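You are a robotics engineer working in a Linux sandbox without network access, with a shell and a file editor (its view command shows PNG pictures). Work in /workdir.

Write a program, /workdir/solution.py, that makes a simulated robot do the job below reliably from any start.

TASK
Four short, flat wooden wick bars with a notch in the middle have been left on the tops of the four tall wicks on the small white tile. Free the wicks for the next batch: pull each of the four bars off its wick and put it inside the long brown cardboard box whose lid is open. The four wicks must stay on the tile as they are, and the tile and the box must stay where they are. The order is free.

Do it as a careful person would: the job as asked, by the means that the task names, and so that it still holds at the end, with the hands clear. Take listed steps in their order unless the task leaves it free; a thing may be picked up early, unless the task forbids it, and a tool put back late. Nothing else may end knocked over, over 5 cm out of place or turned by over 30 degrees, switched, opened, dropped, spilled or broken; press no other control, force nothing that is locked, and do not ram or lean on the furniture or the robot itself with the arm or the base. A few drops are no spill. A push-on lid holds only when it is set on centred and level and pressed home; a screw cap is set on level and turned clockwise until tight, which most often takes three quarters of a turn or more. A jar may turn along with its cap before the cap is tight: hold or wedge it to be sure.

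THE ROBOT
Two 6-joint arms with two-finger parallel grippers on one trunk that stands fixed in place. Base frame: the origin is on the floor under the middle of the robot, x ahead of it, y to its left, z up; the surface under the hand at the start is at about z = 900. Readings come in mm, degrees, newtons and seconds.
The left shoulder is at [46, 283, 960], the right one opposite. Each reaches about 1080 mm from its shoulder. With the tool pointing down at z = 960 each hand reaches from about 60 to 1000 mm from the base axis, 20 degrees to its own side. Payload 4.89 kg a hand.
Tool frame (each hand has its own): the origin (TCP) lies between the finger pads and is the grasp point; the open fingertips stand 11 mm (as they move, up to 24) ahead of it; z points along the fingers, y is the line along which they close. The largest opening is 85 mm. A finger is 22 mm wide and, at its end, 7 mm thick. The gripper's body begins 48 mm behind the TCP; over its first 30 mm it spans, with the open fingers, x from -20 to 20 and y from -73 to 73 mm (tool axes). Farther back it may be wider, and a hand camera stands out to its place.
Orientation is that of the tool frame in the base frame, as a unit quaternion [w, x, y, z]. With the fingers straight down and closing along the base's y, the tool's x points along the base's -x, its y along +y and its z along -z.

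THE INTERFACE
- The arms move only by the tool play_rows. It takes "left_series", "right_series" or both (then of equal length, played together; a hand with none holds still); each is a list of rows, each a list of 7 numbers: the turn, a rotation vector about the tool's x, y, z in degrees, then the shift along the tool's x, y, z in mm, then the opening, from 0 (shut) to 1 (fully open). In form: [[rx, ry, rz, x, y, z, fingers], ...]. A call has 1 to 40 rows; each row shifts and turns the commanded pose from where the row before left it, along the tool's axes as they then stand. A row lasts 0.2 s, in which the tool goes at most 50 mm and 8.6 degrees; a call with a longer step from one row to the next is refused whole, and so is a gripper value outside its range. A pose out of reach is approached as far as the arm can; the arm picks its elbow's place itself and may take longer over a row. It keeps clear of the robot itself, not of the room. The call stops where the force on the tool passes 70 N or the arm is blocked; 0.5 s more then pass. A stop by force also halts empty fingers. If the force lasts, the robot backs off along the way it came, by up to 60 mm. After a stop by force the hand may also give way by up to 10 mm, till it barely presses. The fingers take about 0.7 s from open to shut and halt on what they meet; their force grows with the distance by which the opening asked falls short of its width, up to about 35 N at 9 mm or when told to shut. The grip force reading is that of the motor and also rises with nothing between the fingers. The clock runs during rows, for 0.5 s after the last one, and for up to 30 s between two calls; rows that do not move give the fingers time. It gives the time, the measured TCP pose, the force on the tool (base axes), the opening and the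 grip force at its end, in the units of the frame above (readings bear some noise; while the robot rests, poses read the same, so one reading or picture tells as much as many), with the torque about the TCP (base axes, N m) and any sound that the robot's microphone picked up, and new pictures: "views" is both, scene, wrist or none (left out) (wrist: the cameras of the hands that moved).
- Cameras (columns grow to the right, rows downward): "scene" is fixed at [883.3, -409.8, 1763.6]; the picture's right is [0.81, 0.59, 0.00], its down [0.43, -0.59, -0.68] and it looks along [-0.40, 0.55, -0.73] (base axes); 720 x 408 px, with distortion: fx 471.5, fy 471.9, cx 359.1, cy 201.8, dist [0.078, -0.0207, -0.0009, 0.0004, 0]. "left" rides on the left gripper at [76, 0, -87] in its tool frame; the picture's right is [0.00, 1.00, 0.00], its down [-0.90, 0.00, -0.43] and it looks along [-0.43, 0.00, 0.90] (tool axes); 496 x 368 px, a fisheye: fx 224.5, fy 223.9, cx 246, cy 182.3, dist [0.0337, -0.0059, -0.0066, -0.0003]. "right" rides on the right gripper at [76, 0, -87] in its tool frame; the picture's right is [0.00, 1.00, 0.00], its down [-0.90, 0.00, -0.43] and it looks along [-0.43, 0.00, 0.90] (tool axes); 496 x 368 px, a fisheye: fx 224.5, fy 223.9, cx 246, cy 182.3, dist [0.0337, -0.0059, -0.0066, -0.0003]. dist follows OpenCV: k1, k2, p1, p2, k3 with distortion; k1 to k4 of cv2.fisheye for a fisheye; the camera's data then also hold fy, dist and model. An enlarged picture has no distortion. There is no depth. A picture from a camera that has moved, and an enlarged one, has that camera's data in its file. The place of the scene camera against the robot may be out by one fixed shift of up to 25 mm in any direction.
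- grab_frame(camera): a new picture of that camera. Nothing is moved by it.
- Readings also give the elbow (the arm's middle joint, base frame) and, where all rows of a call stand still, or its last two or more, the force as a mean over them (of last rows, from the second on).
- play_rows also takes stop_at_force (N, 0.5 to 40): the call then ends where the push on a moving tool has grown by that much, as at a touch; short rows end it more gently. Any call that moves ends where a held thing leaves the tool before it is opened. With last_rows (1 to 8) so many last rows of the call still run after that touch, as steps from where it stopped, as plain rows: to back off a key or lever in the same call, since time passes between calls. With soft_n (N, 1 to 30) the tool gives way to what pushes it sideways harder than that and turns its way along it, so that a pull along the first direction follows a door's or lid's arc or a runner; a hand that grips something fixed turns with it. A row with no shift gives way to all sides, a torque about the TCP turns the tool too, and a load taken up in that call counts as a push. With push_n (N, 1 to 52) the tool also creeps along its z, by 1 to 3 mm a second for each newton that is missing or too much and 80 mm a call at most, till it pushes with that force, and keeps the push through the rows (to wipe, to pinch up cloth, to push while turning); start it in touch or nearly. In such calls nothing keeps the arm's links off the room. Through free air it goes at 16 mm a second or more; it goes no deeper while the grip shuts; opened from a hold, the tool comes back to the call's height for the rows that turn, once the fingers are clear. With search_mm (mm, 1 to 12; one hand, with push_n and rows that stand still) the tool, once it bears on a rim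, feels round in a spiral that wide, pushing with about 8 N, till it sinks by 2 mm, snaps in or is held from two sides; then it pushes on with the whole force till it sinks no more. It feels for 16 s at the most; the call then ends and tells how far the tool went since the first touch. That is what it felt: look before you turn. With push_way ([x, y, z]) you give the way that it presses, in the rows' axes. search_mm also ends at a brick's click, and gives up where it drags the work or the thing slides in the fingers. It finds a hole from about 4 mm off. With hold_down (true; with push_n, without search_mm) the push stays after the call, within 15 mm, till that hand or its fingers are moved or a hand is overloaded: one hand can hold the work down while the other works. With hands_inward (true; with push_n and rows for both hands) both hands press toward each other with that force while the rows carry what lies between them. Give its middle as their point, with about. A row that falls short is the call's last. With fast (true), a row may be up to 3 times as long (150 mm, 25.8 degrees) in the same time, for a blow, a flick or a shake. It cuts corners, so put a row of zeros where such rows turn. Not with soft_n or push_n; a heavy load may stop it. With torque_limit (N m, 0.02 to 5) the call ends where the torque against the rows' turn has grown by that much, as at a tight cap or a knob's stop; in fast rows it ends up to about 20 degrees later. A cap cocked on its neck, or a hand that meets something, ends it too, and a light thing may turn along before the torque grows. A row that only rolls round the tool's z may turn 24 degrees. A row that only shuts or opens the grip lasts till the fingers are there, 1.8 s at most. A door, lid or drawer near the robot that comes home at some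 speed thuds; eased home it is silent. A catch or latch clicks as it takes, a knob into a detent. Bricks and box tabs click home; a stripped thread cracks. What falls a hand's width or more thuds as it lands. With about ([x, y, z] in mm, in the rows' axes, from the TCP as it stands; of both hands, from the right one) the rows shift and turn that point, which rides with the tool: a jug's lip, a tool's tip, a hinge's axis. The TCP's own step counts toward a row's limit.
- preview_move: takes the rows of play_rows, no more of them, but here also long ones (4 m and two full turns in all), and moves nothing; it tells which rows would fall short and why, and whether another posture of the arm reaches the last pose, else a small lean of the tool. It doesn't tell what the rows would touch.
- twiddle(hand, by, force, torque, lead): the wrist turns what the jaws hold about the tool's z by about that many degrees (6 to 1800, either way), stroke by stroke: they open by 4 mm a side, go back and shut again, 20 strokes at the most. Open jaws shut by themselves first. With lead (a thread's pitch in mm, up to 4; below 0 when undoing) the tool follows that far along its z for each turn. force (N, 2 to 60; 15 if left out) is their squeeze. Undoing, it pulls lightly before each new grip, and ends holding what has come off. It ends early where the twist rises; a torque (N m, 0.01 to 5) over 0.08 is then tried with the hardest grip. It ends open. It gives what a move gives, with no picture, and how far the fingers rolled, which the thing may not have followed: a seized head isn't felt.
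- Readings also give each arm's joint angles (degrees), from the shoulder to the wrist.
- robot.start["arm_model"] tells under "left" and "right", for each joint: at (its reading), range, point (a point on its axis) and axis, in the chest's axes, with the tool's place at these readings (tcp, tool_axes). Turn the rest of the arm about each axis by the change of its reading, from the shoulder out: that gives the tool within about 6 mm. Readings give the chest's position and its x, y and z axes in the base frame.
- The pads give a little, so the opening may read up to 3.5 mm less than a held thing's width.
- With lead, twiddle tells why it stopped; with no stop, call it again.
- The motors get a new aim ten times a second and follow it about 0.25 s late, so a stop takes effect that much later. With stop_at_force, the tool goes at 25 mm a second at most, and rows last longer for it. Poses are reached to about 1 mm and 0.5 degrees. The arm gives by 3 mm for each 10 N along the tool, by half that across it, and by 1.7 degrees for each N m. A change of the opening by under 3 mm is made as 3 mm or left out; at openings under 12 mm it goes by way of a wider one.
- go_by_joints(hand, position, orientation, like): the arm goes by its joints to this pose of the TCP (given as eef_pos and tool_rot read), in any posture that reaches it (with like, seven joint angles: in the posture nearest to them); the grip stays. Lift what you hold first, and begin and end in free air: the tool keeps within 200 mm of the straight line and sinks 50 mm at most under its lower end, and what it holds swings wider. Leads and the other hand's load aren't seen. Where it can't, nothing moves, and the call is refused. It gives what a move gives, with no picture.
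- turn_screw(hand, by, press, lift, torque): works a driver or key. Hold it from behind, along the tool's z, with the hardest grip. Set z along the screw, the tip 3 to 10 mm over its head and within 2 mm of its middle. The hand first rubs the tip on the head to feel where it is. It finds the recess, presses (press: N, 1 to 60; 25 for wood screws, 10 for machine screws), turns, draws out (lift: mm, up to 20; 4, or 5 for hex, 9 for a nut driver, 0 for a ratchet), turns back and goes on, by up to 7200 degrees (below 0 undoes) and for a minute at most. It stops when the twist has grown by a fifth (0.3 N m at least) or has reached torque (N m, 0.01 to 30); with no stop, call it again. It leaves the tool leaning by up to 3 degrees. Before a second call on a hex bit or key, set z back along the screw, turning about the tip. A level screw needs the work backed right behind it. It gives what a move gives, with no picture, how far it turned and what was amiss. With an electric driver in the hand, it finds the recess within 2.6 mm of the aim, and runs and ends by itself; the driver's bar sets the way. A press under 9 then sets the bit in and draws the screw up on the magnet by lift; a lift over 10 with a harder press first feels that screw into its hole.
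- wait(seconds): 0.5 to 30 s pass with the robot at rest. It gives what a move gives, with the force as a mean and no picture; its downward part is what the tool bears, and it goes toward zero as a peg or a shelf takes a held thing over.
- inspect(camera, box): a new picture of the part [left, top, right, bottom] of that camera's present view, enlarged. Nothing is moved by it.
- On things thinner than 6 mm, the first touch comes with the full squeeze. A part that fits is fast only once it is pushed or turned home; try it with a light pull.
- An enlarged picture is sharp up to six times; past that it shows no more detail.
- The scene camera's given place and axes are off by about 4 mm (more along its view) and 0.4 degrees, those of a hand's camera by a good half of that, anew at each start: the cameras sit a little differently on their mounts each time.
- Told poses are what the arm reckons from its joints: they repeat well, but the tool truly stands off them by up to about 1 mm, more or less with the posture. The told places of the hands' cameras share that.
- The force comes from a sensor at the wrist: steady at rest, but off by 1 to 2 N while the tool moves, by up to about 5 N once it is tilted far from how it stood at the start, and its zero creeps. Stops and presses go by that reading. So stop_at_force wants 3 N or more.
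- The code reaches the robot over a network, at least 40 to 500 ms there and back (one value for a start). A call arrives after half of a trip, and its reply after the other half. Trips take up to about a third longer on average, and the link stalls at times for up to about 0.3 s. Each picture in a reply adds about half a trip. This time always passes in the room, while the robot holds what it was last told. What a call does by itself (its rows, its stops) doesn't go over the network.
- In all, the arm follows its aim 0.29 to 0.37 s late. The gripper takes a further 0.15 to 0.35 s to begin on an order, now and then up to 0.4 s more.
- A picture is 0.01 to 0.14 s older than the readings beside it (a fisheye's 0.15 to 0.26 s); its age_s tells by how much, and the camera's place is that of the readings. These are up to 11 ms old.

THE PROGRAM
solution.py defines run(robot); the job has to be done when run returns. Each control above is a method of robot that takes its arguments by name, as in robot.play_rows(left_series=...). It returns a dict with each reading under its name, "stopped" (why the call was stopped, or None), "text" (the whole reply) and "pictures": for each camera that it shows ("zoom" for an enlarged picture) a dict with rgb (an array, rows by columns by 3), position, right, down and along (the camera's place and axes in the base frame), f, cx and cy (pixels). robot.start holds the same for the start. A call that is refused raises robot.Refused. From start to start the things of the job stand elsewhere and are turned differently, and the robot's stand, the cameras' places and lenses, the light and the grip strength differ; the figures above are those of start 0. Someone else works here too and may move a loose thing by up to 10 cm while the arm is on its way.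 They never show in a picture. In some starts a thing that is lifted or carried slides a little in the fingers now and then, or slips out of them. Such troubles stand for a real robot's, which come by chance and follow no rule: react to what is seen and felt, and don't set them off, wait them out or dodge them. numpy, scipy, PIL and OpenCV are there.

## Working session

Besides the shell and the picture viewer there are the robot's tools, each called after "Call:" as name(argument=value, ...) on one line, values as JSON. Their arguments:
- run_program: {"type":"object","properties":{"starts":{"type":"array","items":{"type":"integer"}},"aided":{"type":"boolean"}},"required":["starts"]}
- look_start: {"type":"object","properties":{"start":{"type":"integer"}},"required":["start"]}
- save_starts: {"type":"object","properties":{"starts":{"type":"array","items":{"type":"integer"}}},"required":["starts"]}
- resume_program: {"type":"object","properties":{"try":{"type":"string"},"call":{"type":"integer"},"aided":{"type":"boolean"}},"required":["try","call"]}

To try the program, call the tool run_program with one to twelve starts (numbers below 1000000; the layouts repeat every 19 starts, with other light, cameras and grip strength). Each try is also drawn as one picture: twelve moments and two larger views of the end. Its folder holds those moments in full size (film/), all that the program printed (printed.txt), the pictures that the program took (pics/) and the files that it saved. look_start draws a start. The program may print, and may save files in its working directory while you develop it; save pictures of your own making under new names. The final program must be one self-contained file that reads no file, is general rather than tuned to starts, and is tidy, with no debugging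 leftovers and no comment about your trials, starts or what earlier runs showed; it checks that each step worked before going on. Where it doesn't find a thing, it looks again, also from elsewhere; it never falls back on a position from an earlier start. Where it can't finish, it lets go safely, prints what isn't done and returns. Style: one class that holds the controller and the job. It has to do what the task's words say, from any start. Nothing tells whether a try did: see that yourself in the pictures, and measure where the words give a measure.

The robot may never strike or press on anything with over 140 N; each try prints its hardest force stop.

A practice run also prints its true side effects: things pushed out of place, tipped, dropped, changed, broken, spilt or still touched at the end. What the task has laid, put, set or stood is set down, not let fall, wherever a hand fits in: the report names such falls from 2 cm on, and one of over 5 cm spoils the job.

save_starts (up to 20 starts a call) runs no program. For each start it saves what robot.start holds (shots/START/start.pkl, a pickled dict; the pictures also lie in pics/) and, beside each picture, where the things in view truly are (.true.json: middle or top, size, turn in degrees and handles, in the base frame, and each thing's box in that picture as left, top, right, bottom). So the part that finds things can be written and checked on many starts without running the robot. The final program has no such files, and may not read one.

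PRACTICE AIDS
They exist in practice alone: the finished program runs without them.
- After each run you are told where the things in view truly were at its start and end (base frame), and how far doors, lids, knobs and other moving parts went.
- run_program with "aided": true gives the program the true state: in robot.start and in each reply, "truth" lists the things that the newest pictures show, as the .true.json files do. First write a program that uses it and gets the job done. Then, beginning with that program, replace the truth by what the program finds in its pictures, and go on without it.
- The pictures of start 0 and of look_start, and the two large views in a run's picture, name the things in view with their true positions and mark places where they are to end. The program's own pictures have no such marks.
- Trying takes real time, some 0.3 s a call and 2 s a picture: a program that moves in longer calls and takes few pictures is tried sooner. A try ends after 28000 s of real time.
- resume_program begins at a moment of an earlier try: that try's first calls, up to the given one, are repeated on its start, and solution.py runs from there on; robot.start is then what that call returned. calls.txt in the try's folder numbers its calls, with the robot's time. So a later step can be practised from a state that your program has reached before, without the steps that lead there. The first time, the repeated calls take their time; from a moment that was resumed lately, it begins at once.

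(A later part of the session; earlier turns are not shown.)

Call:
run_program(starts=[30,31,26,23,24,27,28,29,32,34,35,37])

```text
start 30: the program ran to its end; ended at 222 s after 89 calls; force stops 0; side effects: none; picture: runs/014_start30/film.png
truly, at the start (base frame, mm): wooden wick bar middle [910.0, 161.0, 1058.0], turned -90.0 degrees; two-jar gift box middle [487.0, 120.0, 969.0], turned 87.0 degrees; wooden wick bar middle [971.0, 174.0, 1058.0], turned -90.0 degrees; wooden wick bar middle [915.0, 267.0, 1058.0], turned -90.0 degrees; wooden wick bar middle [965.0, 269.0, 1058.0], turned -90.0 degrees; two-jar gift box lid middle [407.0, 124.0, 1083.0], turned to 125.0 degrees (shut 0.0, open 125.0); candle snuffer middle [585.0, 360.0, 920.0], turned -90.0 degrees; snuffer bell middle [585.0, 240.0, 914.0], turned to 0.2 degrees (shut 0.0, open 85.0); small gift box lid middle [697.0, 475.0, 949.0], turned to -0.0 degrees (shut 0.0, open 125.0); lighter button middle [585.0, 92.0, 923.0], slid to -0.0 (shut 0.0, open 4.0)
truly, at the end (base frame, mm): wooden wick bar middle [485.0, 136.0, 935.0], turned -3.0 degrees; two-jar gift box middle [485.0, 121.0, 969.0], turned 88.0 degrees; wooden wick bar middle [485.0, 132.0, 939.0], turned -1.0 degrees; wooden wick bar middle [484.0, 107.0, 935.0], turned -2.0 degrees; wooden wick bar middle [484.0, 109.0, 939.0], turned -2.0 degrees; two-jar gift box lid middle [404.0, 123.0, 1083.0], turned to 125.0 degrees (shut 0.0, open 125.0); lighter button middle [585.0, 92.0, 923.0], slid to -0.0 (shut 0.0, open 4.0); long candle lighter middle [585.0, 59.0, 910.0], turned -90.0 degrees; snuffer bell middle [585.0, 240.0, 914.0], turned to 0.2 degrees (shut 0.0, open 85.0); plastic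 wax spatula middle [675.0, 180.0, 906.0], turned -90.0 degrees; candle tin middle [752.0, 88.0, 918.0], turned -90.0 degrees; candle tin middle [762.0, 230.0, 918.0], turned -90.0 degrees; candle tin middle [778.0, 25.0, 918.0], turned -90.0 degrees; plain jar candle middle [770.0, -80.0, 964.0], turned -90.0 degrees; candle tin middle [797.0, 148.0, 918.0], turned -90.0 degrees; large star knob middle [826.0, -318.0, 1188.0], turned to 0.0 degrees (shut 0.0, open 180.0)
truly, parts that move: two-jar gift box lid turns from 0 (shut) to 125 (open) degrees: 125 at the start, 125 to 125 on the way, 125 at the end; snuffer bell turns from 0 (shut) to 85 (open) degrees: 0.2 at the start, 0.2 to 0.2 on the way, 0.2 at the end; small gift box lid turns from 0 (shut) to 125 (open) degrees: -0 at the start, -0 to -0 on the way, -0 at the end; lighter button slides from 0 (shut) to 4 (open) mm: -0 at the start, -0 to -0 on the way, -0 at the end; large star knob turns from 0 (shut) to 180 (open) degrees: 0 at the start, 0 to 0 on the way, 0 at the end; probe arm slides from 25 (shut) to 0 (open) mm: 25 at the start, 25 to 25 on the way, 25 at the end; tall gift box lid turns from 0 (shut) to 125 (open) degrees: -0 at the start, -0 to -0 on the way, -0 at the end
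4 of 4 bars are in the box.

start 31: the program ran to its end; ended at 210 s after 91 calls; force stops 0; side effects: none; picture: runs/014_start31/film.png
truly, at the start (base frame, mm): wooden wick bar middle [860.0, 111.0, 1058.0], turned -90.0 degrees; two-jar gift box middle [399.0, -46.0, 969.0], turned 66.0 degrees; wooden wick bar middle [921.0, 124.0, 1058.0], turned -90.0 degrees; wooden wick bar middle [865.0, 217.0, 1058.0], turned -90.0 degrees; wooden wick bar middle [915.0, 219.0, 1058.0], turned -90.0 degrees; two-jar gift box lid middle [325.0, -14.0, 1083.0], turned to 125.0 degrees (shut 0.0, open 125.0); lighter button middle [535.0, 42.0, 923.0], slid to -0.0 (shut 0.0, open 4.0); long candle lighter middle [535.0, 9.0, 910.0], turned -90.0 degrees; gold jar lid middle [556.0, -238.0, 908.0], turned -90.0 degrees
truly, at the end (base frame, mm): wooden wick bar middle [403.0, -33.0, 935.0], turned -23.0 degrees; two-jar gift box middle [398.0, -45.0, 969.0], turned 67.0 degrees; wooden wick bar middle [403.0, -32.0, 939.0], turned -24.0 degrees; wooden wick bar middle [394.0, -54.0, 935.0], turned -23.0 degrees; wooden wick bar middle [394.0, -54.0, 939.0], turned -24.0 degrees; two-jar gift box lid middle [324.0, -13.0, 1083.0], turned to 125.0 degrees (shut 0.0, open 125.0); lighter button middle [535.0, 42.0, 923.0], slid to -0.0 (shut 0.0, open 4.0); long candle lighter middle [535.0, 9.0, 910.0], turned -90.0 degrees; large star knob middle [776.0, -368.0, 1188.0], turned to 0.0 degrees (shut 0.0, open 180.0); gold jar lid middle [556.0, -238.0, 908.0], turned -90.0 degrees; probe arm middle [797.0, -474.0, 1181.0], slid to 25.0 (shut 25.0, open 0.0); snuffer bell middle [535.0, 190.0, 914.0], turned to 0.2 degrees (shut 0.0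, open 85.0); boss head middle [806.0, -363.0, 1183.0], slid to 40.0 (shut 40.0, open 60.0); temperature probe middle [797.0, -486.0, 1123.0], turned -90.0 degrees; glass jar middle [558.0, -460.0, 964.0], turned -90.0 degrees; plain jar candle middle [720.0, -130.0, 964.0], turned -90.0 degrees
truly, parts that move: two-jar gift box lid turns from 0 (shut) to 125 (open) degrees: 125 at the start, 125 to 125 on the way, 125 at the end; lighter button slides from 0 (shut) to 4 (open) mm: -0 at the start, -0 to -0 on the way, -0 at the end; large star knob turns from 0 (shut) to 180 (open) degrees: 0 at the start, 0 to 0 on the way, 0 at the end; probe arm slides from 25 (shut) to 0 (open) mm: 25 at the start, 25 to 25 on the way, 25 at the end; boss head slides from 40 (shut) to 60 (open) mm: 40 at the start, 40 to 40 on the way, 40 at the end; small star knob turns from 0 (shut) to 180 (open) degrees: 0 at the start, 0 to 0 on the way, 0 at the end; snuffer bell turns from 0 (shut) to 85 (open) degrees: 0.2 at the start, 0.2 to 0.2 on the way, 0.2 at the end; tall gift box lid turns from 0 (shut) to 125 (open) degrees: -0 at the start, -0 to -0 on the way, -0 at the end
4 of 4 bars are in the box.

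start 26: the program ran to its end; ended at 232 s after 98 calls; force stops 0; side effects: none; picture: runs/014_start26/film.png
truly, at the start (base frame, mm): wooden wick bar middle [860.0, 11.0, 1058.0], turned -90.0 degrees; two-jar gift box middle [363.0, -84.0, 969.0], turned -173.0 degrees; wooden wick bar middle [921.0, 24.0, 1058.0], turned -90.0 degrees; wooden wick bar middle [865.0, 117.0, 1058.0], turned -90.0 degrees; wooden wick bar middle [915.0, 119.0, 1058.0], turned -90.0 degrees; two-jar gift box lid middle [373.0, -164.0, 1083.0], turned to 125.0 degrees (shut 0.0, open 125.0); lighter button middle [535.0, -58.0, 923.0], slid to -0.0 (shut 0.0, open 4.0); long candle lighter middle [535.0, -91.0, 910.0], turned -90.0 degrees; snuffer bell middle [535.0, 90.0, 914.0], turned to 0.2 degrees (shut 0.0, open 85.0); candle snuffer middle [535.0, 210.0, 920.0], turned -90.0 degrees
truly, at the end (base frame, mm): wooden wick bar middle [347.0, -87.0, 935.0], turned 96.0 degrees; two-jar gift box middle [363.0, -85.0, 969.0], turned -173.0 degrees; wooden wick bar middle [349.0, -86.0, 939.0], turned 97.0 degrees; wooden wick bar middle [378.0, -83.0, 935.0], turned 97.0 degrees; wooden wick bar middle [375.0, -83.0, 939.0], turned 97.0 degrees; two-jar gift box lid middle [373.0, -165.0, 1083.0], turned to 125.0 degrees (shut 0.0, open 125.0); lighter button middle [535.0, -58.0, 923.0], slid to -0.0 (shut 0.0, open 4.0); long candle lighter middle [535.0, -91.0, 910.0], turned -90.0 degrees; snuffer bell middle [535.0, 90.0, 914.0], turned to 0.2 degrees (shut 0.0, open 85.0); large star knob middle [776.0, -468.0, 1188.0], turned to 0.0 degrees (shut 0.0, open 180.0); boss head middle [806.0, -462.0, 1183.0], slid to 40.0 (shut 40.0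, open 60.0); plastic wax spatula middle [625.0, 30.0, 906.0], turned -90.0 degrees; probe arm middle [797.0, -573.0, 1181.0], slid to 25.0 (shut 25.0, open 0.0); gold jar lid middle [556.0, -338.0, 908.0], turned -90.0 degrees; small star knob middle [833.0, -463.0, 1184.0], turned to 0.0 degrees (shut 0.0, open 180.0); glass jar middle [558.0, -559.0, 964.0], turned -90.0 degrees
truly, parts that move: two-jar gift box lid turns from 0 (shut) to 125 (open) degrees: 125 at the start, 125 to 125 on the way, 125 at the end; lighter button slides from 0 (shut) to 4 (open) mm: -0 at the start, -0 to -0 on the way, -0 at the end; snuffer bell turns from 0 (shut) to 85 (open) degrees: 0.2 at the start, 0.2 to 0.2 on the way, 0.2 at the end; large star knob turns from 0 (shut) to 180 (open) degrees: 0 at the start, 0 to 0 on the way, 0 at the end; boss head slides from 40 (shut) to 60 (open) mm: 40 at the start, 40 to 40 on the way, 40 at the end; probe arm slides from 25 (shut) to 0 (open) mm: 25 at the start, 25 to 25 on the way, 25 at the end; small star knob turns from 0 (shut) to 180 (open) degrees: 0 at the start, 0 to 0 on the way, 0 at the end; tall gift box lid turns from 0 (shut) to 125 (open) degrees: -0 at the start, -0 to -0 on the way, -0 at the end
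4 of 4 bars are in the box.

start 23: the program ran to its end; ended at 258 s after 97 calls; force stops 0; side effects: none; picture: runs/014_start23/film.png
truly, at the start (base frame, mm): wooden wick bar middle [810.0, 61.0, 1058.0], turned -90.0 degrees; two-jar gift box middle [370.0, -100.0, 969.0], turned 79.0 degrees; wooden wick bar middle [871.0, 74.0, 1058.0], turned -90.0 degrees; wooden wick bar middle [815.0, 167.0, 1058.0], turned -90.0 degrees; wooden wick bar middle [865.0, 169.0, 1058.0], turned -90.0 degrees; two-jar gift box lid middle [291.0, -85.0, 1083.0], turned to 125.0 degrees (shut 0.0, open 125.0); snuffer bell middle [485.0, 140.0, 914.0], turned to 0.2 degrees (shut 0.0, open 85.0); candle snuffer middle [485.0, 260.0, 920.0], turned -90.0 degrees; small gift box lid middle [597.0, 375.0, 949.0], turned to -0.0 degrees (shut 0.0, open 125.0); plastic wax spatula middle [575.0, 80.0, 906.0], turned -90.0 degrees; lighter button middle [485.0, -8.0, 923.0], slid to -0.0 (shut 0.0, open 4.0); long candle lighter middle [485.0, -41.0, 910.0], turned -90.0 degrees; small gift box middle [600.0, 375.0, 924.0], turned -90.0 degrees; candle tin middle [662.0, 130.0, 918.0], turned -90.0 degrees
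truly, at the end (base frame, mm): wooden wick bar middle [373.0, -83.0, 935.0], turned -11.0 degrees; two-jar gift box middle [369.0, -100.0, 969.0], turned 79.0 degrees; wooden wick bar middle [372.0, -88.0, 939.0], turned -11.0 degrees; wooden wick bar middle [367.0, -110.0, 935.0], turned -10.0 degrees; wooden wick bar middle [367.0, -111.0, 939.0], turned -11.0 degrees; two-jar gift box lid middle [290.0, -85.0, 1083.0], turned to 125.0 degrees (shut 0.0, open 125.0); lighter button middle [485.0, -8.0, 923.0], slid to -0.0 (shut 0.0, open 4.0); large star knob middle [726.0, -418.0, 1188.0], turned to 0.0 degrees (shut 0.0, open 180.0); long candle lighter middle [485.0, -41.0, 910.0], turned -90.0 degrees; boss head middle [756.0, -413.0, 1183.0], slid to 40.0 (shut 40.0, open 60.0); probe arm middle [747.0, -524.0, 1181.0], slid to 25.0 (shut 25.0, open 0.0); gold jar lid middle [506.0, -288.0, 908.0], turned -90.0 degrees; small star knob middle [783.0, -413.0, 1184.0], turned to 0.0 degrees (shut 0.0, open 180.0); temperature probe middle [747.0, -536.0, 1123.0], turned -90.0 degrees; plain jar candle middle [670.0, -180.0, 964.0], turned -90.0 degrees; snuffer bell middle [485.0, 140.0, 914.0], turned to 0.2 degrees (shut 0.0, open 85.0)
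truly, parts that move: two-jar gift box lid turns from 0 (shut) to 125 (open) degrees: 125 at the start, 125 to 125 on the way, 125 at the end; snuffer bell turns from 0 (shut) to 85 (open) degrees: 0.2 at the start, 0.2 to 0.2 on the way, 0.2 at the end; small gift box lid turns from 0 (shut) to 125 (open) degrees: -0 at the start, -0 to -0 on the way, -0 at the end; lighter button slides from 0 (shut) to 4 (open) mm: -0 at the start, -0 to -0 on the way, -0 at the end; large star knob turns from 0 (shut) to 180 (open) degrees: 0 at the start, 0 to 0 on the way, 0 at the end; boss head slides from 40 (shut) to 60 (open) mm: 40 at the start, 40 to 40 on the way, 40 at the end; probe arm slides from 25 (shut) to 0 (open) mm: 25 at the start, 25 to 25 on the way, 25 at the end; small star knob turns from 0 (shut) to 180 (open) degrees: 0 at the start, 0 to 0 on the way, 0 at the end
4 of 4 bars are in the box.

start 24: the program ran to its end; ended at 207 s after 107 calls; force stops 0; side effects: none; picture: runs/014_start24/film.png
truly, at the start (base frame, mm): wooden wick bar middle [810.0, 111.0, 1058.0], turned -90.0 degrees; two-jar gift box middle [289.0, 73.0, 969.0], turned 176.0 degrees; wooden wick bar middle [871.0, 124.0, 1058.0], turned -90.0 degrees; wooden wick bar middle [815.0, 217.0, 1058.0], turned -90.0 degrees; wooden wick bar middle [865.0, 219.0, 1058.0], turned -90.0 degrees; two-jar gift box lid middle [284.0, -7.0, 1083.0], turned to 124.8 degrees (shut 0.0, open 125.0); candle snuffer middle [485.0, 310.0, 920.0], turned -90.0 degrees; small gift box lid middle [597.0, 425.0, 949.0], turned to -0.0 degrees (shut 0.0, open 125.0); snuffer bell middle [485.0, 190.0, 914.0], turned to 0.2 degrees (shut 0.0, open 85.0); small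 gift box middle [600.0, 425.0, 924.0], turned -90.0 degrees; lighter button middle [485.0, 42.0, 923.0], slid to -0.0 (shut 0.0, open 4.0); long candle lighter middle [485.0, 9.0, 910.0], turned -90.0 degrees; plastic wax spatula middle [575.0, 130.0, 906.0], turned -90.0 degrees; candle tin middle [662.0, 180.0, 918.0], turned -90.0 degrees; gold jar lid middle [506.0, -238.0, 908.0], turned -90.0 degrees
truly, at the end (base frame, mm): wooden wick bar middle [272.0, 74.0, 935.0], turned 86.0 degrees; two-jar gift box middle [289.0, 73.0, 969.0], turned 176.0 degrees; wooden wick bar middle [274.0, 74.0, 939.0], turned 85.0 degrees; wooden wick bar middle [300.0, 72.0, 935.0], turned 86.0 degrees; wooden wick bar middle [299.0, 73.0, 939.0], turned 87.0 degrees; two-jar gift box lid middle [284.0, -7.0, 1083.0], turned to 125.0 degrees (shut 0.0, open 125.0); large star knob middle [726.0, -368.0, 1188.0], turned to 0.0 degrees (shut 0.0, open 180.0); lighter button middle [485.0, 42.0, 923.0], slid to -0.0 (shut 0.0, open 4.0); long candle lighter middle [485.0, 9.0, 910.0], turned -90.0 degrees; probe arm middle [747.0, -474.0, 1181.0], slid to 25.0 (shut 25.0, open 0.0); boss head middle [756.0, -363.0, 1183.0], slid to 40.0 (shut 40.0, open 60.0); snuffer bell middle [485.0, 190.0, 914.0], turned to 0.2 degrees (shut 0.0, open 85.0); temperature probe middle [747.0, -486.0, 1123.0], turned -90.0 degrees; small star knob middle [783.0, -363.0, 1184.0], turned to 0.0 degrees (shut 0.0, open 180.0); glass jar middle [508.0, -460.0, 964.0], turned -90.0 degrees; plastic wax spatula middle [575.0, 130.0, 906.0], turned -90.0 degrees
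truly, parts that move: two-jar gift box lid turns from 0 (shut) to 125 (open) degrees: 124.8 at the start, 124.8 to 125 on the way, 125 at the end; small gift box lid turns from 0 (shut) to 125 (open) degrees: -0 at the start, -0 to -0 on the way, -0 at the end; snuffer bell turns from 0 (shut) to 85 (open) degrees: 0.2 at the start, 0.2 to 0.2 on the way, 0.2 at the end; lighter button slides from 0 (shut) to 4 (open) mm: -0 at the start, -0 to -0 on the way, -0 at the end; large star knob turns from 0 (shut) to 180 (open) degrees: 0 at the start, 0 to 0 on the way, 0 at the end; probe arm slides from 25 (shut) to 0 (open) mm: 25 at the start, 25 to 25 on the way, 25 at the end; boss head slides from 40 (shut) to 60 (open) mm: 40 at the start, 40 to 40 on the way, 40 at the end; small star knob turns from 0 (shut) to 180 (open) degrees: 0 at the start, 0 to 0 on the way, 0 at the end
4 of 4 bars are in the box.

start 27: the program ran to its end; ended at 199 s after 93 calls; force stops 0; side effects: none; picture: runs/014_start27/film.png
truly, at the start (base frame, mm): wooden wick bar middle [810.0, 61.0, 1058.0], turned -90.0 degrees; two-jar gift box middle [321.0, -110.0, 969.0], turned 180.0 degrees; wooden wick bar middle [871.0, 74.0, 1058.0], turned -90.0 degrees; wooden wick bar middle [815.0, 167.0, 1058.0], turned -90.0 degrees; wooden wick bar middle [865.0, 169.0, 1058.0], turned -90.0 degrees; two-jar gift box lid middle [321.0, -191.0, 1083.0], turned to 125.0 degrees (shut 0.0, open 125.0); candle snuffer middle [485.0, 260.0, 920.0], turned -90.0 degrees; snuffer bell middle [485.0, 140.0, 914.0], turned to 0.2 degrees (shut 0.0, open 85.0); lighter button middle [485.0, -8.0, 923.0], slid to -0.0 (shut 0.0, open 4.0); small gift box lid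 middle [597.0, 375.0, 949.0], turned to -0.0 degrees (shut 0.0, open 125.0); long candle lighter middle [485.0, -41.0, 910.0], turned -90.0 degrees; gold jar lid middle [506.0, -288.0, 908.0], turned -90.0 degrees; small gift box middle [600.0, 375.0, 924.0], turned -90.0 degrees; plastic wax spatula middle [575.0, 80.0, 906.0], turned -90.0 degrees
truly, at the end (base frame, mm): wooden wick bar middle [304.0, -111.0, 935.0], turned 90.0 degrees; two-jar gift box middle [319.0, -111.0, 969.0], turned 180.0 degrees; wooden wick bar middle [305.0, -111.0, 939.0], turned 90.0 degrees; wooden wick bar middle [334.0, -111.0, 935.0], turned 90.0 degrees; wooden wick bar middle [330.0, -111.0, 939.0], turned 89.0 degrees; two-jar gift box lid middle [318.0, -191.0, 1083.0], turned to 125.0 degrees (shut 0.0, open 125.0); large star knob middle [726.0, -418.0, 1188.0], turned to 0.0 degrees (shut 0.0, open 180.0); lighter button middle [485.0, -8.0, 923.0], slid to -0.0 (shut 0.0, open 4.0); long candle lighter middle [485.0, -41.0, 910.0], turned -90.0 degrees; boss head middle [756.0, -412.0, 1183.0], slid to 40.0 (shut 40.0, open 60.0); probe arm middle [747.0, -523.0, 1181.0], slid to 25.0 (shut 25.0, open 0.0); small star knob middle [783.0, -413.0, 1184.0], turned to 0.0 degrees (shut 0.0, open 180.0); temperature probe middle [747.0, -536.0, 1123.0], turned -90.0 degrees; gold jar lid middle [506.0, -288.0, 908.0], turned -90.0 degrees; glass jar middle [508.0, -509.0, 964.0], turned -90.0 degrees; snuffer bell middle [485.0, 140.0, 914.0], turned to 0.2 degrees (shut 0.0, open 85.0)
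truly, parts that move: two-jar gift box lid turns from 0 (shut) to 125 (open) degrees: 125 at the start, 125 to 125 on the way, 125 at the end; snuffer bell turns from 0 (shut) to 85 (open) degrees: 0.2 at the start, 0.2 to 0.2 on the way, 0.2 at the end; lighter button slides from 0 (shut) to 4 (open) mm: -0 at the start, -0 to -0 on the way, -0 at the end; small gift box lid turns from 0 (shut) to 125 (open) degrees: -0 at the start, -0 to -0 on the way, -0 at the end; large star knob turns from 0 (shut) to 180 (open) degrees: 0 at the start, 0 to 0 on the way, 0 at the end; boss head slides from 40 (shut) to 60 (open) mm: 40 at the start, 40 to 40 on the way, 40 at the end; probe arm slides from 25 (shut) to 0 (open) mm: 25 at the start, 25 to 25 on the way, 25 at the end; small star knob turns from 0 (shut) to 180 (open) degrees: 0 at the start, 0 to 0 on the way, 0 at the end
4 of 4 bars are in the box.

start 28: the program ran to its end; ended at 198 s after 87 calls; force stops 0; side effects: none; picture: runs/014_start28/film.png
truly, at the start (base frame, mm): wooden wick bar middle [810.0, 111.0, 1058.0], turned -90.0 degrees; two-jar gift box middle [328.0, -66.0, 969.0], turned -148.0 degrees; wooden wick bar middle [871.0, 124.0, 1058.0], turned -90.0 degrees; wooden wick bar middle [815.0, 217.0, 1058.0], turned -90.0 degrees; wooden wick bar middle [865.0, 219.0, 1058.0], turned -90.0 degrees; two-jar gift box lid middle [371.0, -134.0, 1083.0], turned to 125.0 degrees (shut 0.0, open 125.0); lighter button middle [485.0, 42.0, 923.0], slid to -0.0 (shut 0.0, open 4.0); gold jar lid middle [506.0, -238.0, 908.0], turned -90.0 degrees; long candle lighter middle [485.0, 9.0, 910.0], turned -90.0 degrees; snuffer bell middle [485.0, 190.0, 914.0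], turned to 0.2 degrees (shut 0.0, open 85.0); large star knob middle [726.0, -368.0, 1188.0], turned to 0.0 degrees (shut 0.0, open 180.0)
truly, at the end (base frame, mm): wooden wick bar middle [314.0, -75.0, 935.0], turned 122.0 degrees; two-jar gift box middle [328.0, -66.0, 969.0], turned -148.0 degrees; wooden wick bar middle [318.0, -72.0, 939.0], turned 121.0 degrees; wooden wick bar middle [338.0, -60.0, 935.0], turned 122.0 degrees; wooden wick bar middle [337.0, -60.0, 939.0], turned 122.0 degrees; two-jar gift box lid middle [371.0, -135.0, 1083.0], turned to 125.0 degrees (shut 0.0, open 125.0); large star knob middle [726.0, -368.0, 1188.0], turned to 0.0 degrees (shut 0.0, open 180.0); lighter button middle [485.0, 42.0, 923.0], slid to -0.0 (shut 0.0, open 4.0); long candle lighter middle [485.0, 9.0, 910.0], turned -90.0 degrees; probe arm middle [747.0, -474.0, 1181.0], slid to 25.0 (shut 25.0, open 0.0); boss head middle [756.0, -363.0, 1183.0], slid to 40.0 (shut 40.0, open 60.0); temperature probe middle [747.0, -486.0, 1123.0], turned -90.0 degrees; gold jar lid middle [506.0, -238.0, 908.0], turned -90.0 degrees; small star knob middle [783.0, -363.0, 1184.0], turned to 0.0 degrees (shut 0.0, open 180.0); glass jar middle [508.0, -460.0, 964.0], turned -90.0 degrees; snuffer bell middle [485.0, 190.0, 914.0], turned to 0.2 degrees (shut 0.0, open 85.0)
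truly, parts that move: two-jar gift box lid turns from 0 (shut) to 125 (open) degrees: 125 at the start, 125 to 125 on the way, 125 at the end; lighter button slides from 0 (shut) to 4 (open) mm: -0 at the start, -0 to -0 on the way, -0 at the end; snuffer bell turns from 0 (shut) to 85 (open) degrees: 0.2 at the start, 0.2 to 0.2 on the way, 0.2 at the end; large star knob turns from 0 (shut) to 180 (open) degrees: 0 at the start, 0 to 0 on the way, 0 at the end; probe arm slides from 25 (shut) to 0 (open) mm: 25 at the start, 25 to 25 on the way, 25 at the end; boss head slides from 40 (shut) to 60 (open) mm: 40 at the start, 40 to 40 on the way, 40 at the end; small star knob turns from 0 (shut) to 180 (open) degrees: 0 at the start, 0 to 0 on the way, 0 at the end; tall gift box lid turns from 0 (shut) to 125 (open) degrees: -0 at the start, -0 to -0 on the way, -0 at the end
4 of 4 bars are in the box.

start 29: the program ran to its end; ended at 202 s after 89 calls; force stops 0; side effects: none; picture: runs/014_start29/film.png
truly, at the start (base frame, mm): wooden wick bar middle [810.0, 61.0, 1058.0], turned -90.0 degrees; two-jar gift box middle [337.0, 51.0, 969.0], turned 140.0 degrees; wooden wick bar middle [871.0, 74.0, 1058.0], turned -90.0 degrees; wooden wick bar middle [815.0, 167.0, 1058.0], turned -90.0 degrees; wooden wick bar middle [865.0, 169.0, 1058.0], turned -90.0 degrees; two-jar gift box lid middle [285.0, -10.0, 1083.0], turned to 125.0 degrees (shut 0.0, open 125.0); lighter button middle [485.0, -8.0, 923.0], slid to -0.0 (shut 0.0, open 4.0); long candle lighter middle [485.0, -41.0, 910.0], turned -90.0 degrees; gold jar lid middle [506.0, -288.0, 908.0], turned -90.0 degrees; snuffer bell middle [485.0, 140.0, 914.0],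 turned to 0.2 degrees (shut 0.0, open 85.0); plain jar candle middle [670.0, -180.0, 964.0], turned -90.0 degrees; candle snuffer middle [485.0, 260.0, 920.0], turned -90.0 degrees; plastic wax spatula middle [575.0, 80.0, 906.0], turned -90.0 degrees; candle tin middle [652.0, -12.0, 918.0], turned -90.0 degrees; gold jar lid middle [585.0, -300.0, 908.0], turned -90.0 degrees
truly, at the end (base frame, mm): wooden wick bar middle [322.0, 62.0, 935.0], turned 49.0 degrees; two-jar gift box middle [336.0, 51.0, 969.0], turned 140.0 degrees; wooden wick bar middle [325.0, 60.0, 939.0], turned 50.0 degrees; wooden wick bar middle [345.0, 43.0, 935.0], turned 50.0 degrees; wooden wick bar middle [344.0, 43.0, 939.0], turned 49.0 degrees; two-jar gift box lid middle [284.0, -11.0, 1083.0], turned to 125.0 degrees (shut 0.0, open 125.0); lighter button middle [485.0, -8.0, 923.0], slid to -0.0 (shut 0.0, open 4.0); large star knob middle [726.0, -418.0, 1188.0], turned to 0.0 degrees (shut 0.0, open 180.0); long candle lighter middle [485.0, -41.0, 910.0], turned -90.0 degrees; snuffer bell middle [485.0, 140.0, 914.0], turned to 0.2 degrees (shut 0.0, open 85.0); boss head middle [756.0, -412.0, 1183.0], slid to 40.0 (shut 40.0, open 60.0); probe arm middle [747.0, -523.0, 1181.0], slid to 25.0 (shut 25.0, open 0.0); small star knob middle [783.0, -413.0, 1184.0], turned to 0.0 degrees (shut 0.0, open 180.0); temperature probe middle [747.0, -536.0, 1123.0], turned -90.0 degrees; plastic wax spatula middle [575.0, 80.0, 906.0], turned -90.0 degrees; glass jar middle [508.0, -509.0, 964.0], turned -90.0 degrees
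truly, parts that move: two-jar gift box lid turns from 0 (shut) to 125 (open) degrees: 125 at the start, 125 to 125 on the way, 125 at the end; lighter button slides from 0 (shut) to 4 (open) mm: -0 at the start, -0 to -0 on the way, -0 at the end; snuffer bell turns from 0 (shut) to 85 (open) degrees: 0.2 at the start, 0.2 to 0.2 on the way, 0.2 at the end; large star knob turns from 0 (shut) to 180 (open) degrees: 0 at the start, 0 to 0 on the way, 0 at the end; boss head slides from 40 (shut) to 60 (open) mm: 40 at the start, 40 to 40 on the way, 40 at the end; probe arm slides from 25 (shut) to 0 (open) mm: 25 at the start, 25 to 25 on the way, 25 at the end; small star knob turns from 0 (shut) to 180 (open) degrees: 0 at the start, 0 to 0 on the way, 0 at the end; tall gift box lid turns from 0 (shut) to 125 (open) degrees: -0 at the start, -0 to -0 on the way, -0 at the end
4 of 4 bars are in the box.

start 32: the program ran to its end; ended at 189 s after 91 calls; force stops 0; side effects: none; picture: runs/014_start32/film.png
truly, at the start (base frame, mm): wooden wick bar middle [810.0, -39.0, 1058.0], turned -90.0 degrees; two-jar gift box middle [329.0, -23.0, 969.0], turned -78.0 degrees; wooden wick bar middle [871.0, -26.0, 1058.0], turned -90.0 degrees; wooden wick bar middle [815.0, 67.0, 1058.0], turned -90.0 degrees; wooden wick bar middle [865.0, 69.0, 1058.0], turned -90.0 degrees; two-jar gift box lid middle [408.0, -6.0, 1083.0], turned to 125.0 degrees (shut 0.0, open 125.0); candle snuffer middle [485.0, 160.0, 920.0], turned -90.0 degrees; lighter button middle [485.0, -108.0, 923.0], slid to -0.0 (shut 0.0, open 4.0); long candle lighter middle [485.0, -141.0, 910.0], turned -90.0 degrees; snuffer bell middle [485.0, 40.0, 914.0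], turned to 0.2 degrees (shut 0.0, open 85.0); small gift box lid middle [597.0, 275.0, 949.0], turned to -0.0 degrees (shut 0.0, open 125.0)
truly, at the end (base frame, mm): wooden wick bar middle [333.0, -39.0, 935.0], turned -168.0 degrees; two-jar gift box middle [329.0, -23.0, 969.0], turned -78.0 degrees; wooden wick bar middle [332.0, -35.0, 939.0], turned -169.0 degrees; wooden wick bar middle [327.0, -11.0, 935.0], turned -168.0 degrees; wooden wick bar middle [327.0, -12.0, 939.0], turned -168.0 degrees; two-jar gift box lid middle [408.0, -6.0, 1083.0], turned to 125.0 degrees (shut 0.0, open 125.0); snuffer bell middle [485.0, 40.0, 914.0], turned to 0.2 degrees (shut 0.0, open 85.0); lighter button middle [485.0, -108.0, 923.0], slid to -0.0 (shut 0.0, open 4.0); large star knob middle [726.0, -518.0, 1188.0], turned to 0.0 degrees (shut 0.0, open 180.0); long candle lighter middle [485.0, -141.0, 910.0], turned -90.0 degrees; boss head middle [756.0, -512.0, 1183.0], slid to 40.0 (shut 40.0, open 60.0); plastic wax spatula middle [575.0, -20.0, 906.0], turned -90.0 degrees; small star knob middle [783.0, -513.0, 1184.0], turned to 0.0 degrees (shut 0.0, open 180.0); candle snuffer middle [485.0, 160.0, 920.0], turned -90.0 degrees; probe arm middle [747.0, -623.0, 1181.0], slid to 25.0 (shut 25.0, open 0.0); temperature probe middle [747.0, -636.0, 1123.0], turned -90.0 degrees
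truly, parts that move: two-jar gift box lid turns from 0 (shut) to 125 (open) degrees: 125 at the start, 125 to 125 on the way, 125 at the end; lighter button slides from 0 (shut) to 4 (open) mm: -0 at the start, -0 to -0 on the way, -0 at the end; snuffer bell turns from 0 (shut) to 85 (open) degrees: 0.2 at the start, 0.2 to 0.2 on the way, 0.2 at the end; small gift box lid turns from 0 (shut) to 125 (open) degrees: -0 at the start, -0 to -0 on the way, -0 at the end; large star knob turns from 0 (shut) to 180 (open) degrees: 0 at the start, 0 to 0 on the way, 0 at the end; boss head slides from 40 (shut) to 60 (open) mm: 40 at the start, 40 to 40 on the way, 40 at the end; small star knob turns from 0 (shut) to 180 (open) degrees: 0 at the start, 0 to 0 on the way, 0 at the end; probe arm slides from 25 (shut) to 0 (open) mm: 25 at the start, 25 to 25 on the way, 25 at the end
4 of 4 bars are in the box.

start 34: the program ran to its end; ended at 242 s after 93 calls; force stops 0; side effects: none; picture: runs/014_start34/film.png
truly, at the start (base frame, mm): wooden wick bar middle [810.0, 111.0, 1058.0], turned -90.0 degrees; two-jar gift box middle [360.0, -44.0, 969.0], turned 51.0 degrees; wooden wick bar middle [871.0, 124.0, 1058.0], turned -90.0 degrees; wooden wick bar middle [815.0, 217.0, 1058.0], turned -90.0 degrees; wooden wick bar middle [865.0, 219.0, 1058.0], turned -90.0 degrees; two-jar gift box lid middle [297.0, 6.0, 1083.0], turned to 125.0 degrees (shut 0.0, open 125.0); lighter button middle [485.0, 42.0, 923.0], slid to -0.0 (shut 0.0, open 4.0); long candle lighter middle [485.0, 9.0, 910.0], turned -90.0 degrees; candle snuffer middle [485.0, 310.0, 920.0], turned -90.0 degrees; small gift box lid middle [597.0, 425.0, 949.0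], turned to -0.0 degrees (shut 0.0, open 125.0); gold jar lid middle [506.0, -238.0, 908.0], turned -90.0 degrees; snuffer bell middle [485.0, 190.0, 914.0], turned to 0.2 degrees (shut 0.0, open 85.0); small gift box middle [600.0, 425.0, 924.0], turned -90.0 degrees; plain jar candle middle [670.0, -130.0, 964.0], turned -90.0 degrees; gold jar lid middle [585.0, -250.0, 908.0], turned -90.0 degrees; candle tin middle [652.0, 38.0, 918.0], turned -90.0 degrees
truly, at the end (base frame, mm): wooden wick bar middle [367.0, -33.0, 936.0], turned -27.0 degrees; two-jar gift box middle [360.0, -41.0, 969.0], turned 51.0 degrees; wooden wick bar middle [368.0, -31.0, 940.0], turned -28.0 degrees; wooden wick bar middle [351.0, -52.0, 936.0], turned -34.0 degrees; wooden wick bar middle [354.0, -51.0, 940.0], turned -34.0 degrees; two-jar gift box lid middle [297.0, 9.0, 1083.0], turned to 125.0 degrees (shut 0.0, open 125.0); lighter button middle [485.0, 42.0, 923.0], slid to -0.0 (shut 0.0, open 4.0); large star knob middle [726.0, -368.0, 1188.0], turned to 0.0 degrees (shut 0.0, open 180.0); long candle lighter middle [485.0, 9.0, 910.0], turned -90.0 degrees; probe arm middle [747.0, -474.0, 1181.0], slid to 25.0 (shut 25.0, open 0.0); boss head middle [756.0, -363.0, 1183.0], slid to 40.0 (shut 40.0, open 60.0); temperature probe middle [747.0, -486.0, 1123.0], turned -90.0 degrees; gold jar lid middle [506.0, -238.0, 908.0], turned -90.0 degrees; small star knob middle [783.0, -363.0, 1184.0], turned to 0.0 degrees (shut 0.0, open 180.0); snuffer bell middle [485.0, 190.0, 914.0], turned to 0.2 degrees (shut 0.0, open 85.0); glass jar middle [508.0, -460.0, 964.0], turned -90.0 degrees
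truly, parts that move: two-jar gift box lid turns from 0 (shut) to 125 (open) degrees: 125 at the start, 125 to 125 on the way, 125 at the end; lighter button slides from 0 (shut) to 4 (open) mm: -0 at the start, -0 to -0 on the way, -0 at the end; small gift box lid turns from 0 (shut) to 125 (open) degrees: -0 at the start, -0 to -0 on the way, -0 at the end; snuffer bell turns from 0 (shut) to 85 (open) degrees: 0.2 at the start, 0.2 to 0.2 on the way, 0.2 at the end; large star knob turns from 0 (shut) to 180 (open) degrees: 0 at the start, 0 to 0 on the way, 0 at the end; probe arm slides from 25 (shut) to 0 (open) mm: 25 at the start, 25 to 25 on the way, 25 at the end; boss head slides from 40 (shut) to 60 (open) mm: 40 at the start, 40 to 40 on the way, 40 at the end; small star knob turns from 0 (shut) to 180 (open) degrees: 0 at the start, 0 to 0 on the way, 0 at the end
4 of 4 bars are in the box.

start 35: the program ran to its end; ended at 183 s after 87 calls; force stops 0; side effects: none; picture: runs/014_start35/film.png
truly, at the start (base frame, mm): wooden wick bar middle [810.0, 61.0, 1058.0], turned -90.0 degrees; two-jar gift box middle [358.0, -5.0, 969.0], turned -119.0 degrees; wooden wick bar middle [871.0, 74.0, 1058.0], turned -90.0 degrees; wooden wick bar middle [815.0, 167.0, 1058.0], turned -90.0 degrees; wooden wick bar middle [865.0, 169.0, 1058.0], turned -90.0 degrees; two-jar gift box lid middle [429.0, -44.0, 1083.0], turned to 125.0 degrees (shut 0.0, open 125.0); candle snuffer middle [485.0, 260.0, 920.0], turned -90.0 degrees; snuffer bell middle [485.0, 140.0, 914.0], turned to 0.2 degrees (shut 0.0, open 85.0); small gift box lid middle [597.0, 375.0, 949.0], turned to -0.0 degrees (shut 0.0, open 125.0); lighter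 button middle [485.0, -8.0, 923.0], slid to -0.0 (shut 0.0, open 4.0); long candle lighter middle [485.0, -41.0, 910.0], turned -90.0 degrees; small gift box middle [600.0, 375.0, 924.0], turned -90.0 degrees; plastic wax spatula middle [575.0, 80.0, 906.0], turned -90.0 degrees
truly, at the end (base frame, mm): wooden wick bar middle [350.0, -22.0, 935.0], turned 151.0 degrees; two-jar gift box middle [358.0, -7.0, 969.0], turned -119.0 degrees; wooden wick bar middle [352.0, -19.0, 939.0], turned 151.0 degrees; wooden wick bar middle [364.0, 3.0, 935.0], turned 151.0 degrees; wooden wick bar middle [363.0, 2.0, 939.0], turned 152.0 degrees; two-jar gift box lid middle [429.0, -45.0, 1083.0], turned to 125.0 degrees (shut 0.0, open 125.0); lighter button middle [485.0, -8.0, 923.0], slid to -0.0 (shut 0.0, open 4.0); long candle lighter middle [485.0, -41.0, 910.0], turned -90.0 degrees; large star knob middle [726.0, -418.0, 1188.0], turned to 0.0 degrees (shut 0.0, open 180.0); snuffer bell middle [485.0, 140.0, 914.0], turned to 0.2 degrees (shut 0.0, open 85.0); boss head middle [756.0, -413.0, 1183.0], slid to 40.0 (shut 40.0, open 60.0); probe arm middle [747.0, -524.0, 1181.0], slid to 25.0 (shut 25.0, open 0.0); plastic wax spatula middle [575.0, 80.0, 906.0], turned -90.0 degrees; small star knob middle [783.0, -413.0, 1184.0], turned to 0.0 degrees (shut 0.0, open 180.0); temperature probe middle [747.0, -536.0, 1123.0], turned -90.0 degrees; candle tin middle [652.0, -12.0, 918.0], turned -90.0 degrees
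truly, parts that move: two-jar gift box lid turns from 0 (shut) to 125 (open) degrees: 125 at the start, 124.9 to 125 on the way, 125 at the end; snuffer bell turns from 0 (shut) to 85 (open) degrees: 0.2 at the start, 0.2 to 0.2 on the way, 0.2 at the end; small gift box lid turns from 0 (shut) to 125 (open) degrees: -0 at the start, -0 to -0 on the way, -0 at the end; lighter button slides from 0 (shut) to 4 (open) mm: -0 at the start, -0 to -0 on the way, -0 at the end; large star knob turns from 0 (shut) to 180 (open) degrees: 0 at the start, 0 to 0 on the way, 0 at the end; boss head slides from 40 (shut) to 60 (open) mm: 40 at the start, 40 to 40 on the way, 40 at the end; probe arm slides from 25 (shut) to 0 (open) mm: 25 at the start, 25 to 25 on the way, 25 at the end; small star knob turns from 0 (shut) to 180 (open) degrees: 0 at the start, 0 to 0 on the way, 0 at the end
4 of 4 bars are in the box.

start 37: the program ran to its end; ended at 212 s after 91 calls; force stops 0; side effects: none; picture: runs/014_start37/film.png
truly, at the start (base frame, mm): wooden wick bar middle [860.0, 111.0, 1058.0], turned -90.0 degrees; two-jar gift box middle [382.0, 2.0, 969.0], turned -174.0 degrees; wooden wick bar middle [921.0, 124.0, 1058.0], turned -90.0 degrees; wooden wick bar middle [865.0, 217.0, 1058.0], turned -90.0 degrees; wooden wick bar middle [915.0, 219.0, 1058.0], turned -90.0 degrees; two-jar gift box lid middle [391.0, -78.0, 1083.0], turned to 125.0 degrees (shut 0.0, open 125.0); candle snuffer middle [535.0, 310.0, 920.0], turned -90.0 degrees; snuffer bell middle [535.0, 190.0, 914.0], turned to 0.2 degrees (shut 0.0, open 85.0); lighter button middle [535.0, 42.0, 923.0], slid to -0.0 (shut 0.0, open 4.0); small gift box lid middle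 [647.0, 425.0, 949.0], turned to -0.0 degrees (shut 0.0, open 125.0); long candle lighter middle [535.0, 9.0, 910.0], turned -90.0 degrees; small gift box middle [650.0, 425.0, 924.0], turned -90.0 degrees; gold jar lid middle [556.0, -238.0, 908.0], turned -90.0 degrees; plastic wax spatula middle [625.0, 130.0, 906.0], turned -90.0 degrees; candle tin middle [712.0, 180.0, 918.0], turned -90.0 degrees; gold jar lid middle [545.0, -330.0, 908.0], turned -90.0 degrees
truly, at the end (base frame, mm): wooden wick bar middle [370.0, 0.0, 935.0], turned 96.0 degrees; two-jar gift box middle [382.0, 1.0, 969.0], turned -174.0 degrees; wooden wick bar middle [369.0, 0.0, 939.0], turned 96.0 degrees; wooden wick bar middle [392.0, 2.0, 935.0], turned 96.0 degrees; wooden wick bar middle [391.0, 2.0, 939.0], turned 96.0 degrees; two-jar gift box lid middle [390.0, -79.0, 1083.0], turned to 125.0 degrees (shut 0.0, open 125.0); lighter button middle [535.0, 42.0, 923.0], slid to -0.0 (shut 0.0, open 4.0); long candle lighter middle [535.0, 9.0, 910.0], turned -90.0 degrees; snuffer bell middle [535.0, 190.0, 914.0], turned to 0.2 degrees (shut 0.0, open 85.0); large star knob middle [776.0, -368.0, 1188.0], turned to 0.0 degrees (shut 0.0, open 180.0); probe arm middle [797.0, -474.0, 1181.0], slid to 25.0 (shut 25.0, open 0.0); plastic wax spatula middle [625.0, 130.0, 906.0], turned -90.0 degrees; boss head middle [806.0, -363.0, 1183.0], slid to 40.0 (shut 40.0, open 60.0); gold jar lid middle [556.0, -238.0, 908.0], turned -90.0 degrees; temperature probe middle [797.0, -486.0, 1123.0], turned -90.0 degrees; glass jar middle [558.0, -460.0, 964.0], turned -90.0 degrees
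truly, parts that move: two-jar gift box lid turns from 0 (shut) to 125 (open) degrees: 125 at the start, 125 to 125 on the way, 125 at the end; snuffer bell turns from 0 (shut) to 85 (open) degrees: 0.2 at the start, 0.2 to 0.2 on the way, 0.2 at the end; lighter button slides from 0 (shut) to 4 (open) mm: -0 at the start, -0 to -0 on the way, -0 at the end; small gift box lid turns from 0 (shut) to 125 (open) degrees: -0 at the start, -0 to -0 on the way, -0 at the end; large star knob turns from 0 (shut) to 180 (open) degrees: 0 at the start, 0 to 0 on the way, 0 at the end; probe arm slides from 25 (shut) to 0 (open) mm: 25 at the start, 25 to 25 on the way, 25 at the end; boss head slides from 40 (shut) to 60 (open) mm: 40 at the start, 40 to 40 on the way, 40 at the end; small star knob turns from 0 (shut) to 180 (open) degrees: 0 at the start, 0 to 0 on the way, 0 at the end
4 of 4 bars are in the box.
```

```bash
cd /workdir && for d in runs/014_start*; do echo $d $(grep -c held $d/verbose.txt) "| fails: $(grep -c False $d/verbose.txt)" "| z,pitch:" $(grep held $d/verbose.txt | tr -d '[]' | awk '{printf "(%s %s %s %s) ", $3,$5,$7,$8}') "| rel" $(grep release $d/verbose.txt | tr -d '[]' | awk '{printf "%s ", $5}'); done; grep False runs/014_start*/verbose.txt | head -20
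```

```text
runs/014_start23 4 | fails: 0 | z,pitch: (-0.5 13.8 -52.3 179.6) (0.2 14. -51.9 179.6) (-5.8 14. 72. 179.3) (2.9 12.9 -56.5 -179.5) | rel 964.7 964.2 966.8 976.2
runs/014_start24 4 | fails: 0 | z,pitch: (-0.4 14.3 -51.4 179.8) (3.8 13.6 -58.5 179.7) (4. 13.7 -58.7 -179.4) (3.1 14.2 -58.3 -179.8) | rel 966.3 964.9 978.9 980.8
runs/014_start26 4 | fails: 0 | z,pitch: (-0.3 14.2 -51. -179.9) (-0.6 14.3 -51.1 -180.) (0.9 15. -61.6 -179.6) (4.1 12.8 -58.3 -179.7) | rel 963.7 963.9 986.9 977.5
runs/014_start27 4 | fails: 0 | z,pitch: (-0.2 14.2 -51.7 179.9) (0.2 13.8 -53.4 179.7) (0.8 14.6 -54.8 -179.4) (1.3 15.5 -54.1 -179.8) | rel 964.3 963.5 980. 978.7
runs/014_start28 4 | fails: 0 | z,pitch: (0.5 15.3 -53.3 179.6) (0.5 15.4 -53.8 179.9) (1.2 15.1 -55.2 -179.5) (0.7 14.9 -53.4 -179.9) | rel 964.9 965.1 978.8 978.1
runs/014_start29 4 | fails: 0 | z,pitch: (4.4 13.4 -59. 180.) (4.7 12.9 -59. 179.9) (5.1 12.6 -59.8 -179.6) (5.1 13.3 -58.1 -179.8) | rel 965.1 964. 980.3 979.
runs/014_start30 4 | fails: 0 | z,pitch: (-0.4 13.6 -51.3 179.5) (-0.1 13.9 -51.5 179.6) (0.5 9.1 -53.7 179.7) (1. 9.8 -55. -179.8) | rel 964. 963.9 969.2 973.8
runs/014_start31 4 | fails: 0 | z,pitch: (-0.4 14.6 -52. 179.9) (0.1 14.3 -52.5 180.) (-0.1 13.6 -56.1 -179.4) (-0.2 13.9 -51.7 -179.5) | rel 967.5 968.9 982.5 978.3
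runs/014_start32 4 | fails: 0 | z,pitch: (-0.5 14.1 -50.7 179.5) (-0.7 13.8 -50.5 179.7) (0.7 13.7 -52.7 -179.8) (1.2 13.9 -52. -179.8) | rel 963.7 963.5 977.7 975.4
runs/014_start34 4 | fails: 0 | z,pitch: (0.4 14.1 -51.9 179.4) (-0.2 14.2 -50.9 179.7) (-0.2 14.1 -52.6 -179.8) (-0.5 13.8 -52.1 -179.8) | rel 964.7 966. 978.5 977.6
runs/014_start35 4 | fails: 0 | z,pitch: (-0.4 14.3 -52. -179.9) (-0.6 14.8 -50.6 -179.9) (-0.2 14.8 -53.2 -179.5) (-0.8 15. -51. -179.5) | rel 965.1 964.3 979.9 978.5
runs/014_start37 4 | fails: 0 | z,pitch: (-0.1 15. -53. -180.) (-0.3 15.1 -52.7 180.) (1.6 14.2 -58.6 -179.4) (1.5 15.2 -55.4 -179.6) | rel 966.8 968.8 985. 983.8
```

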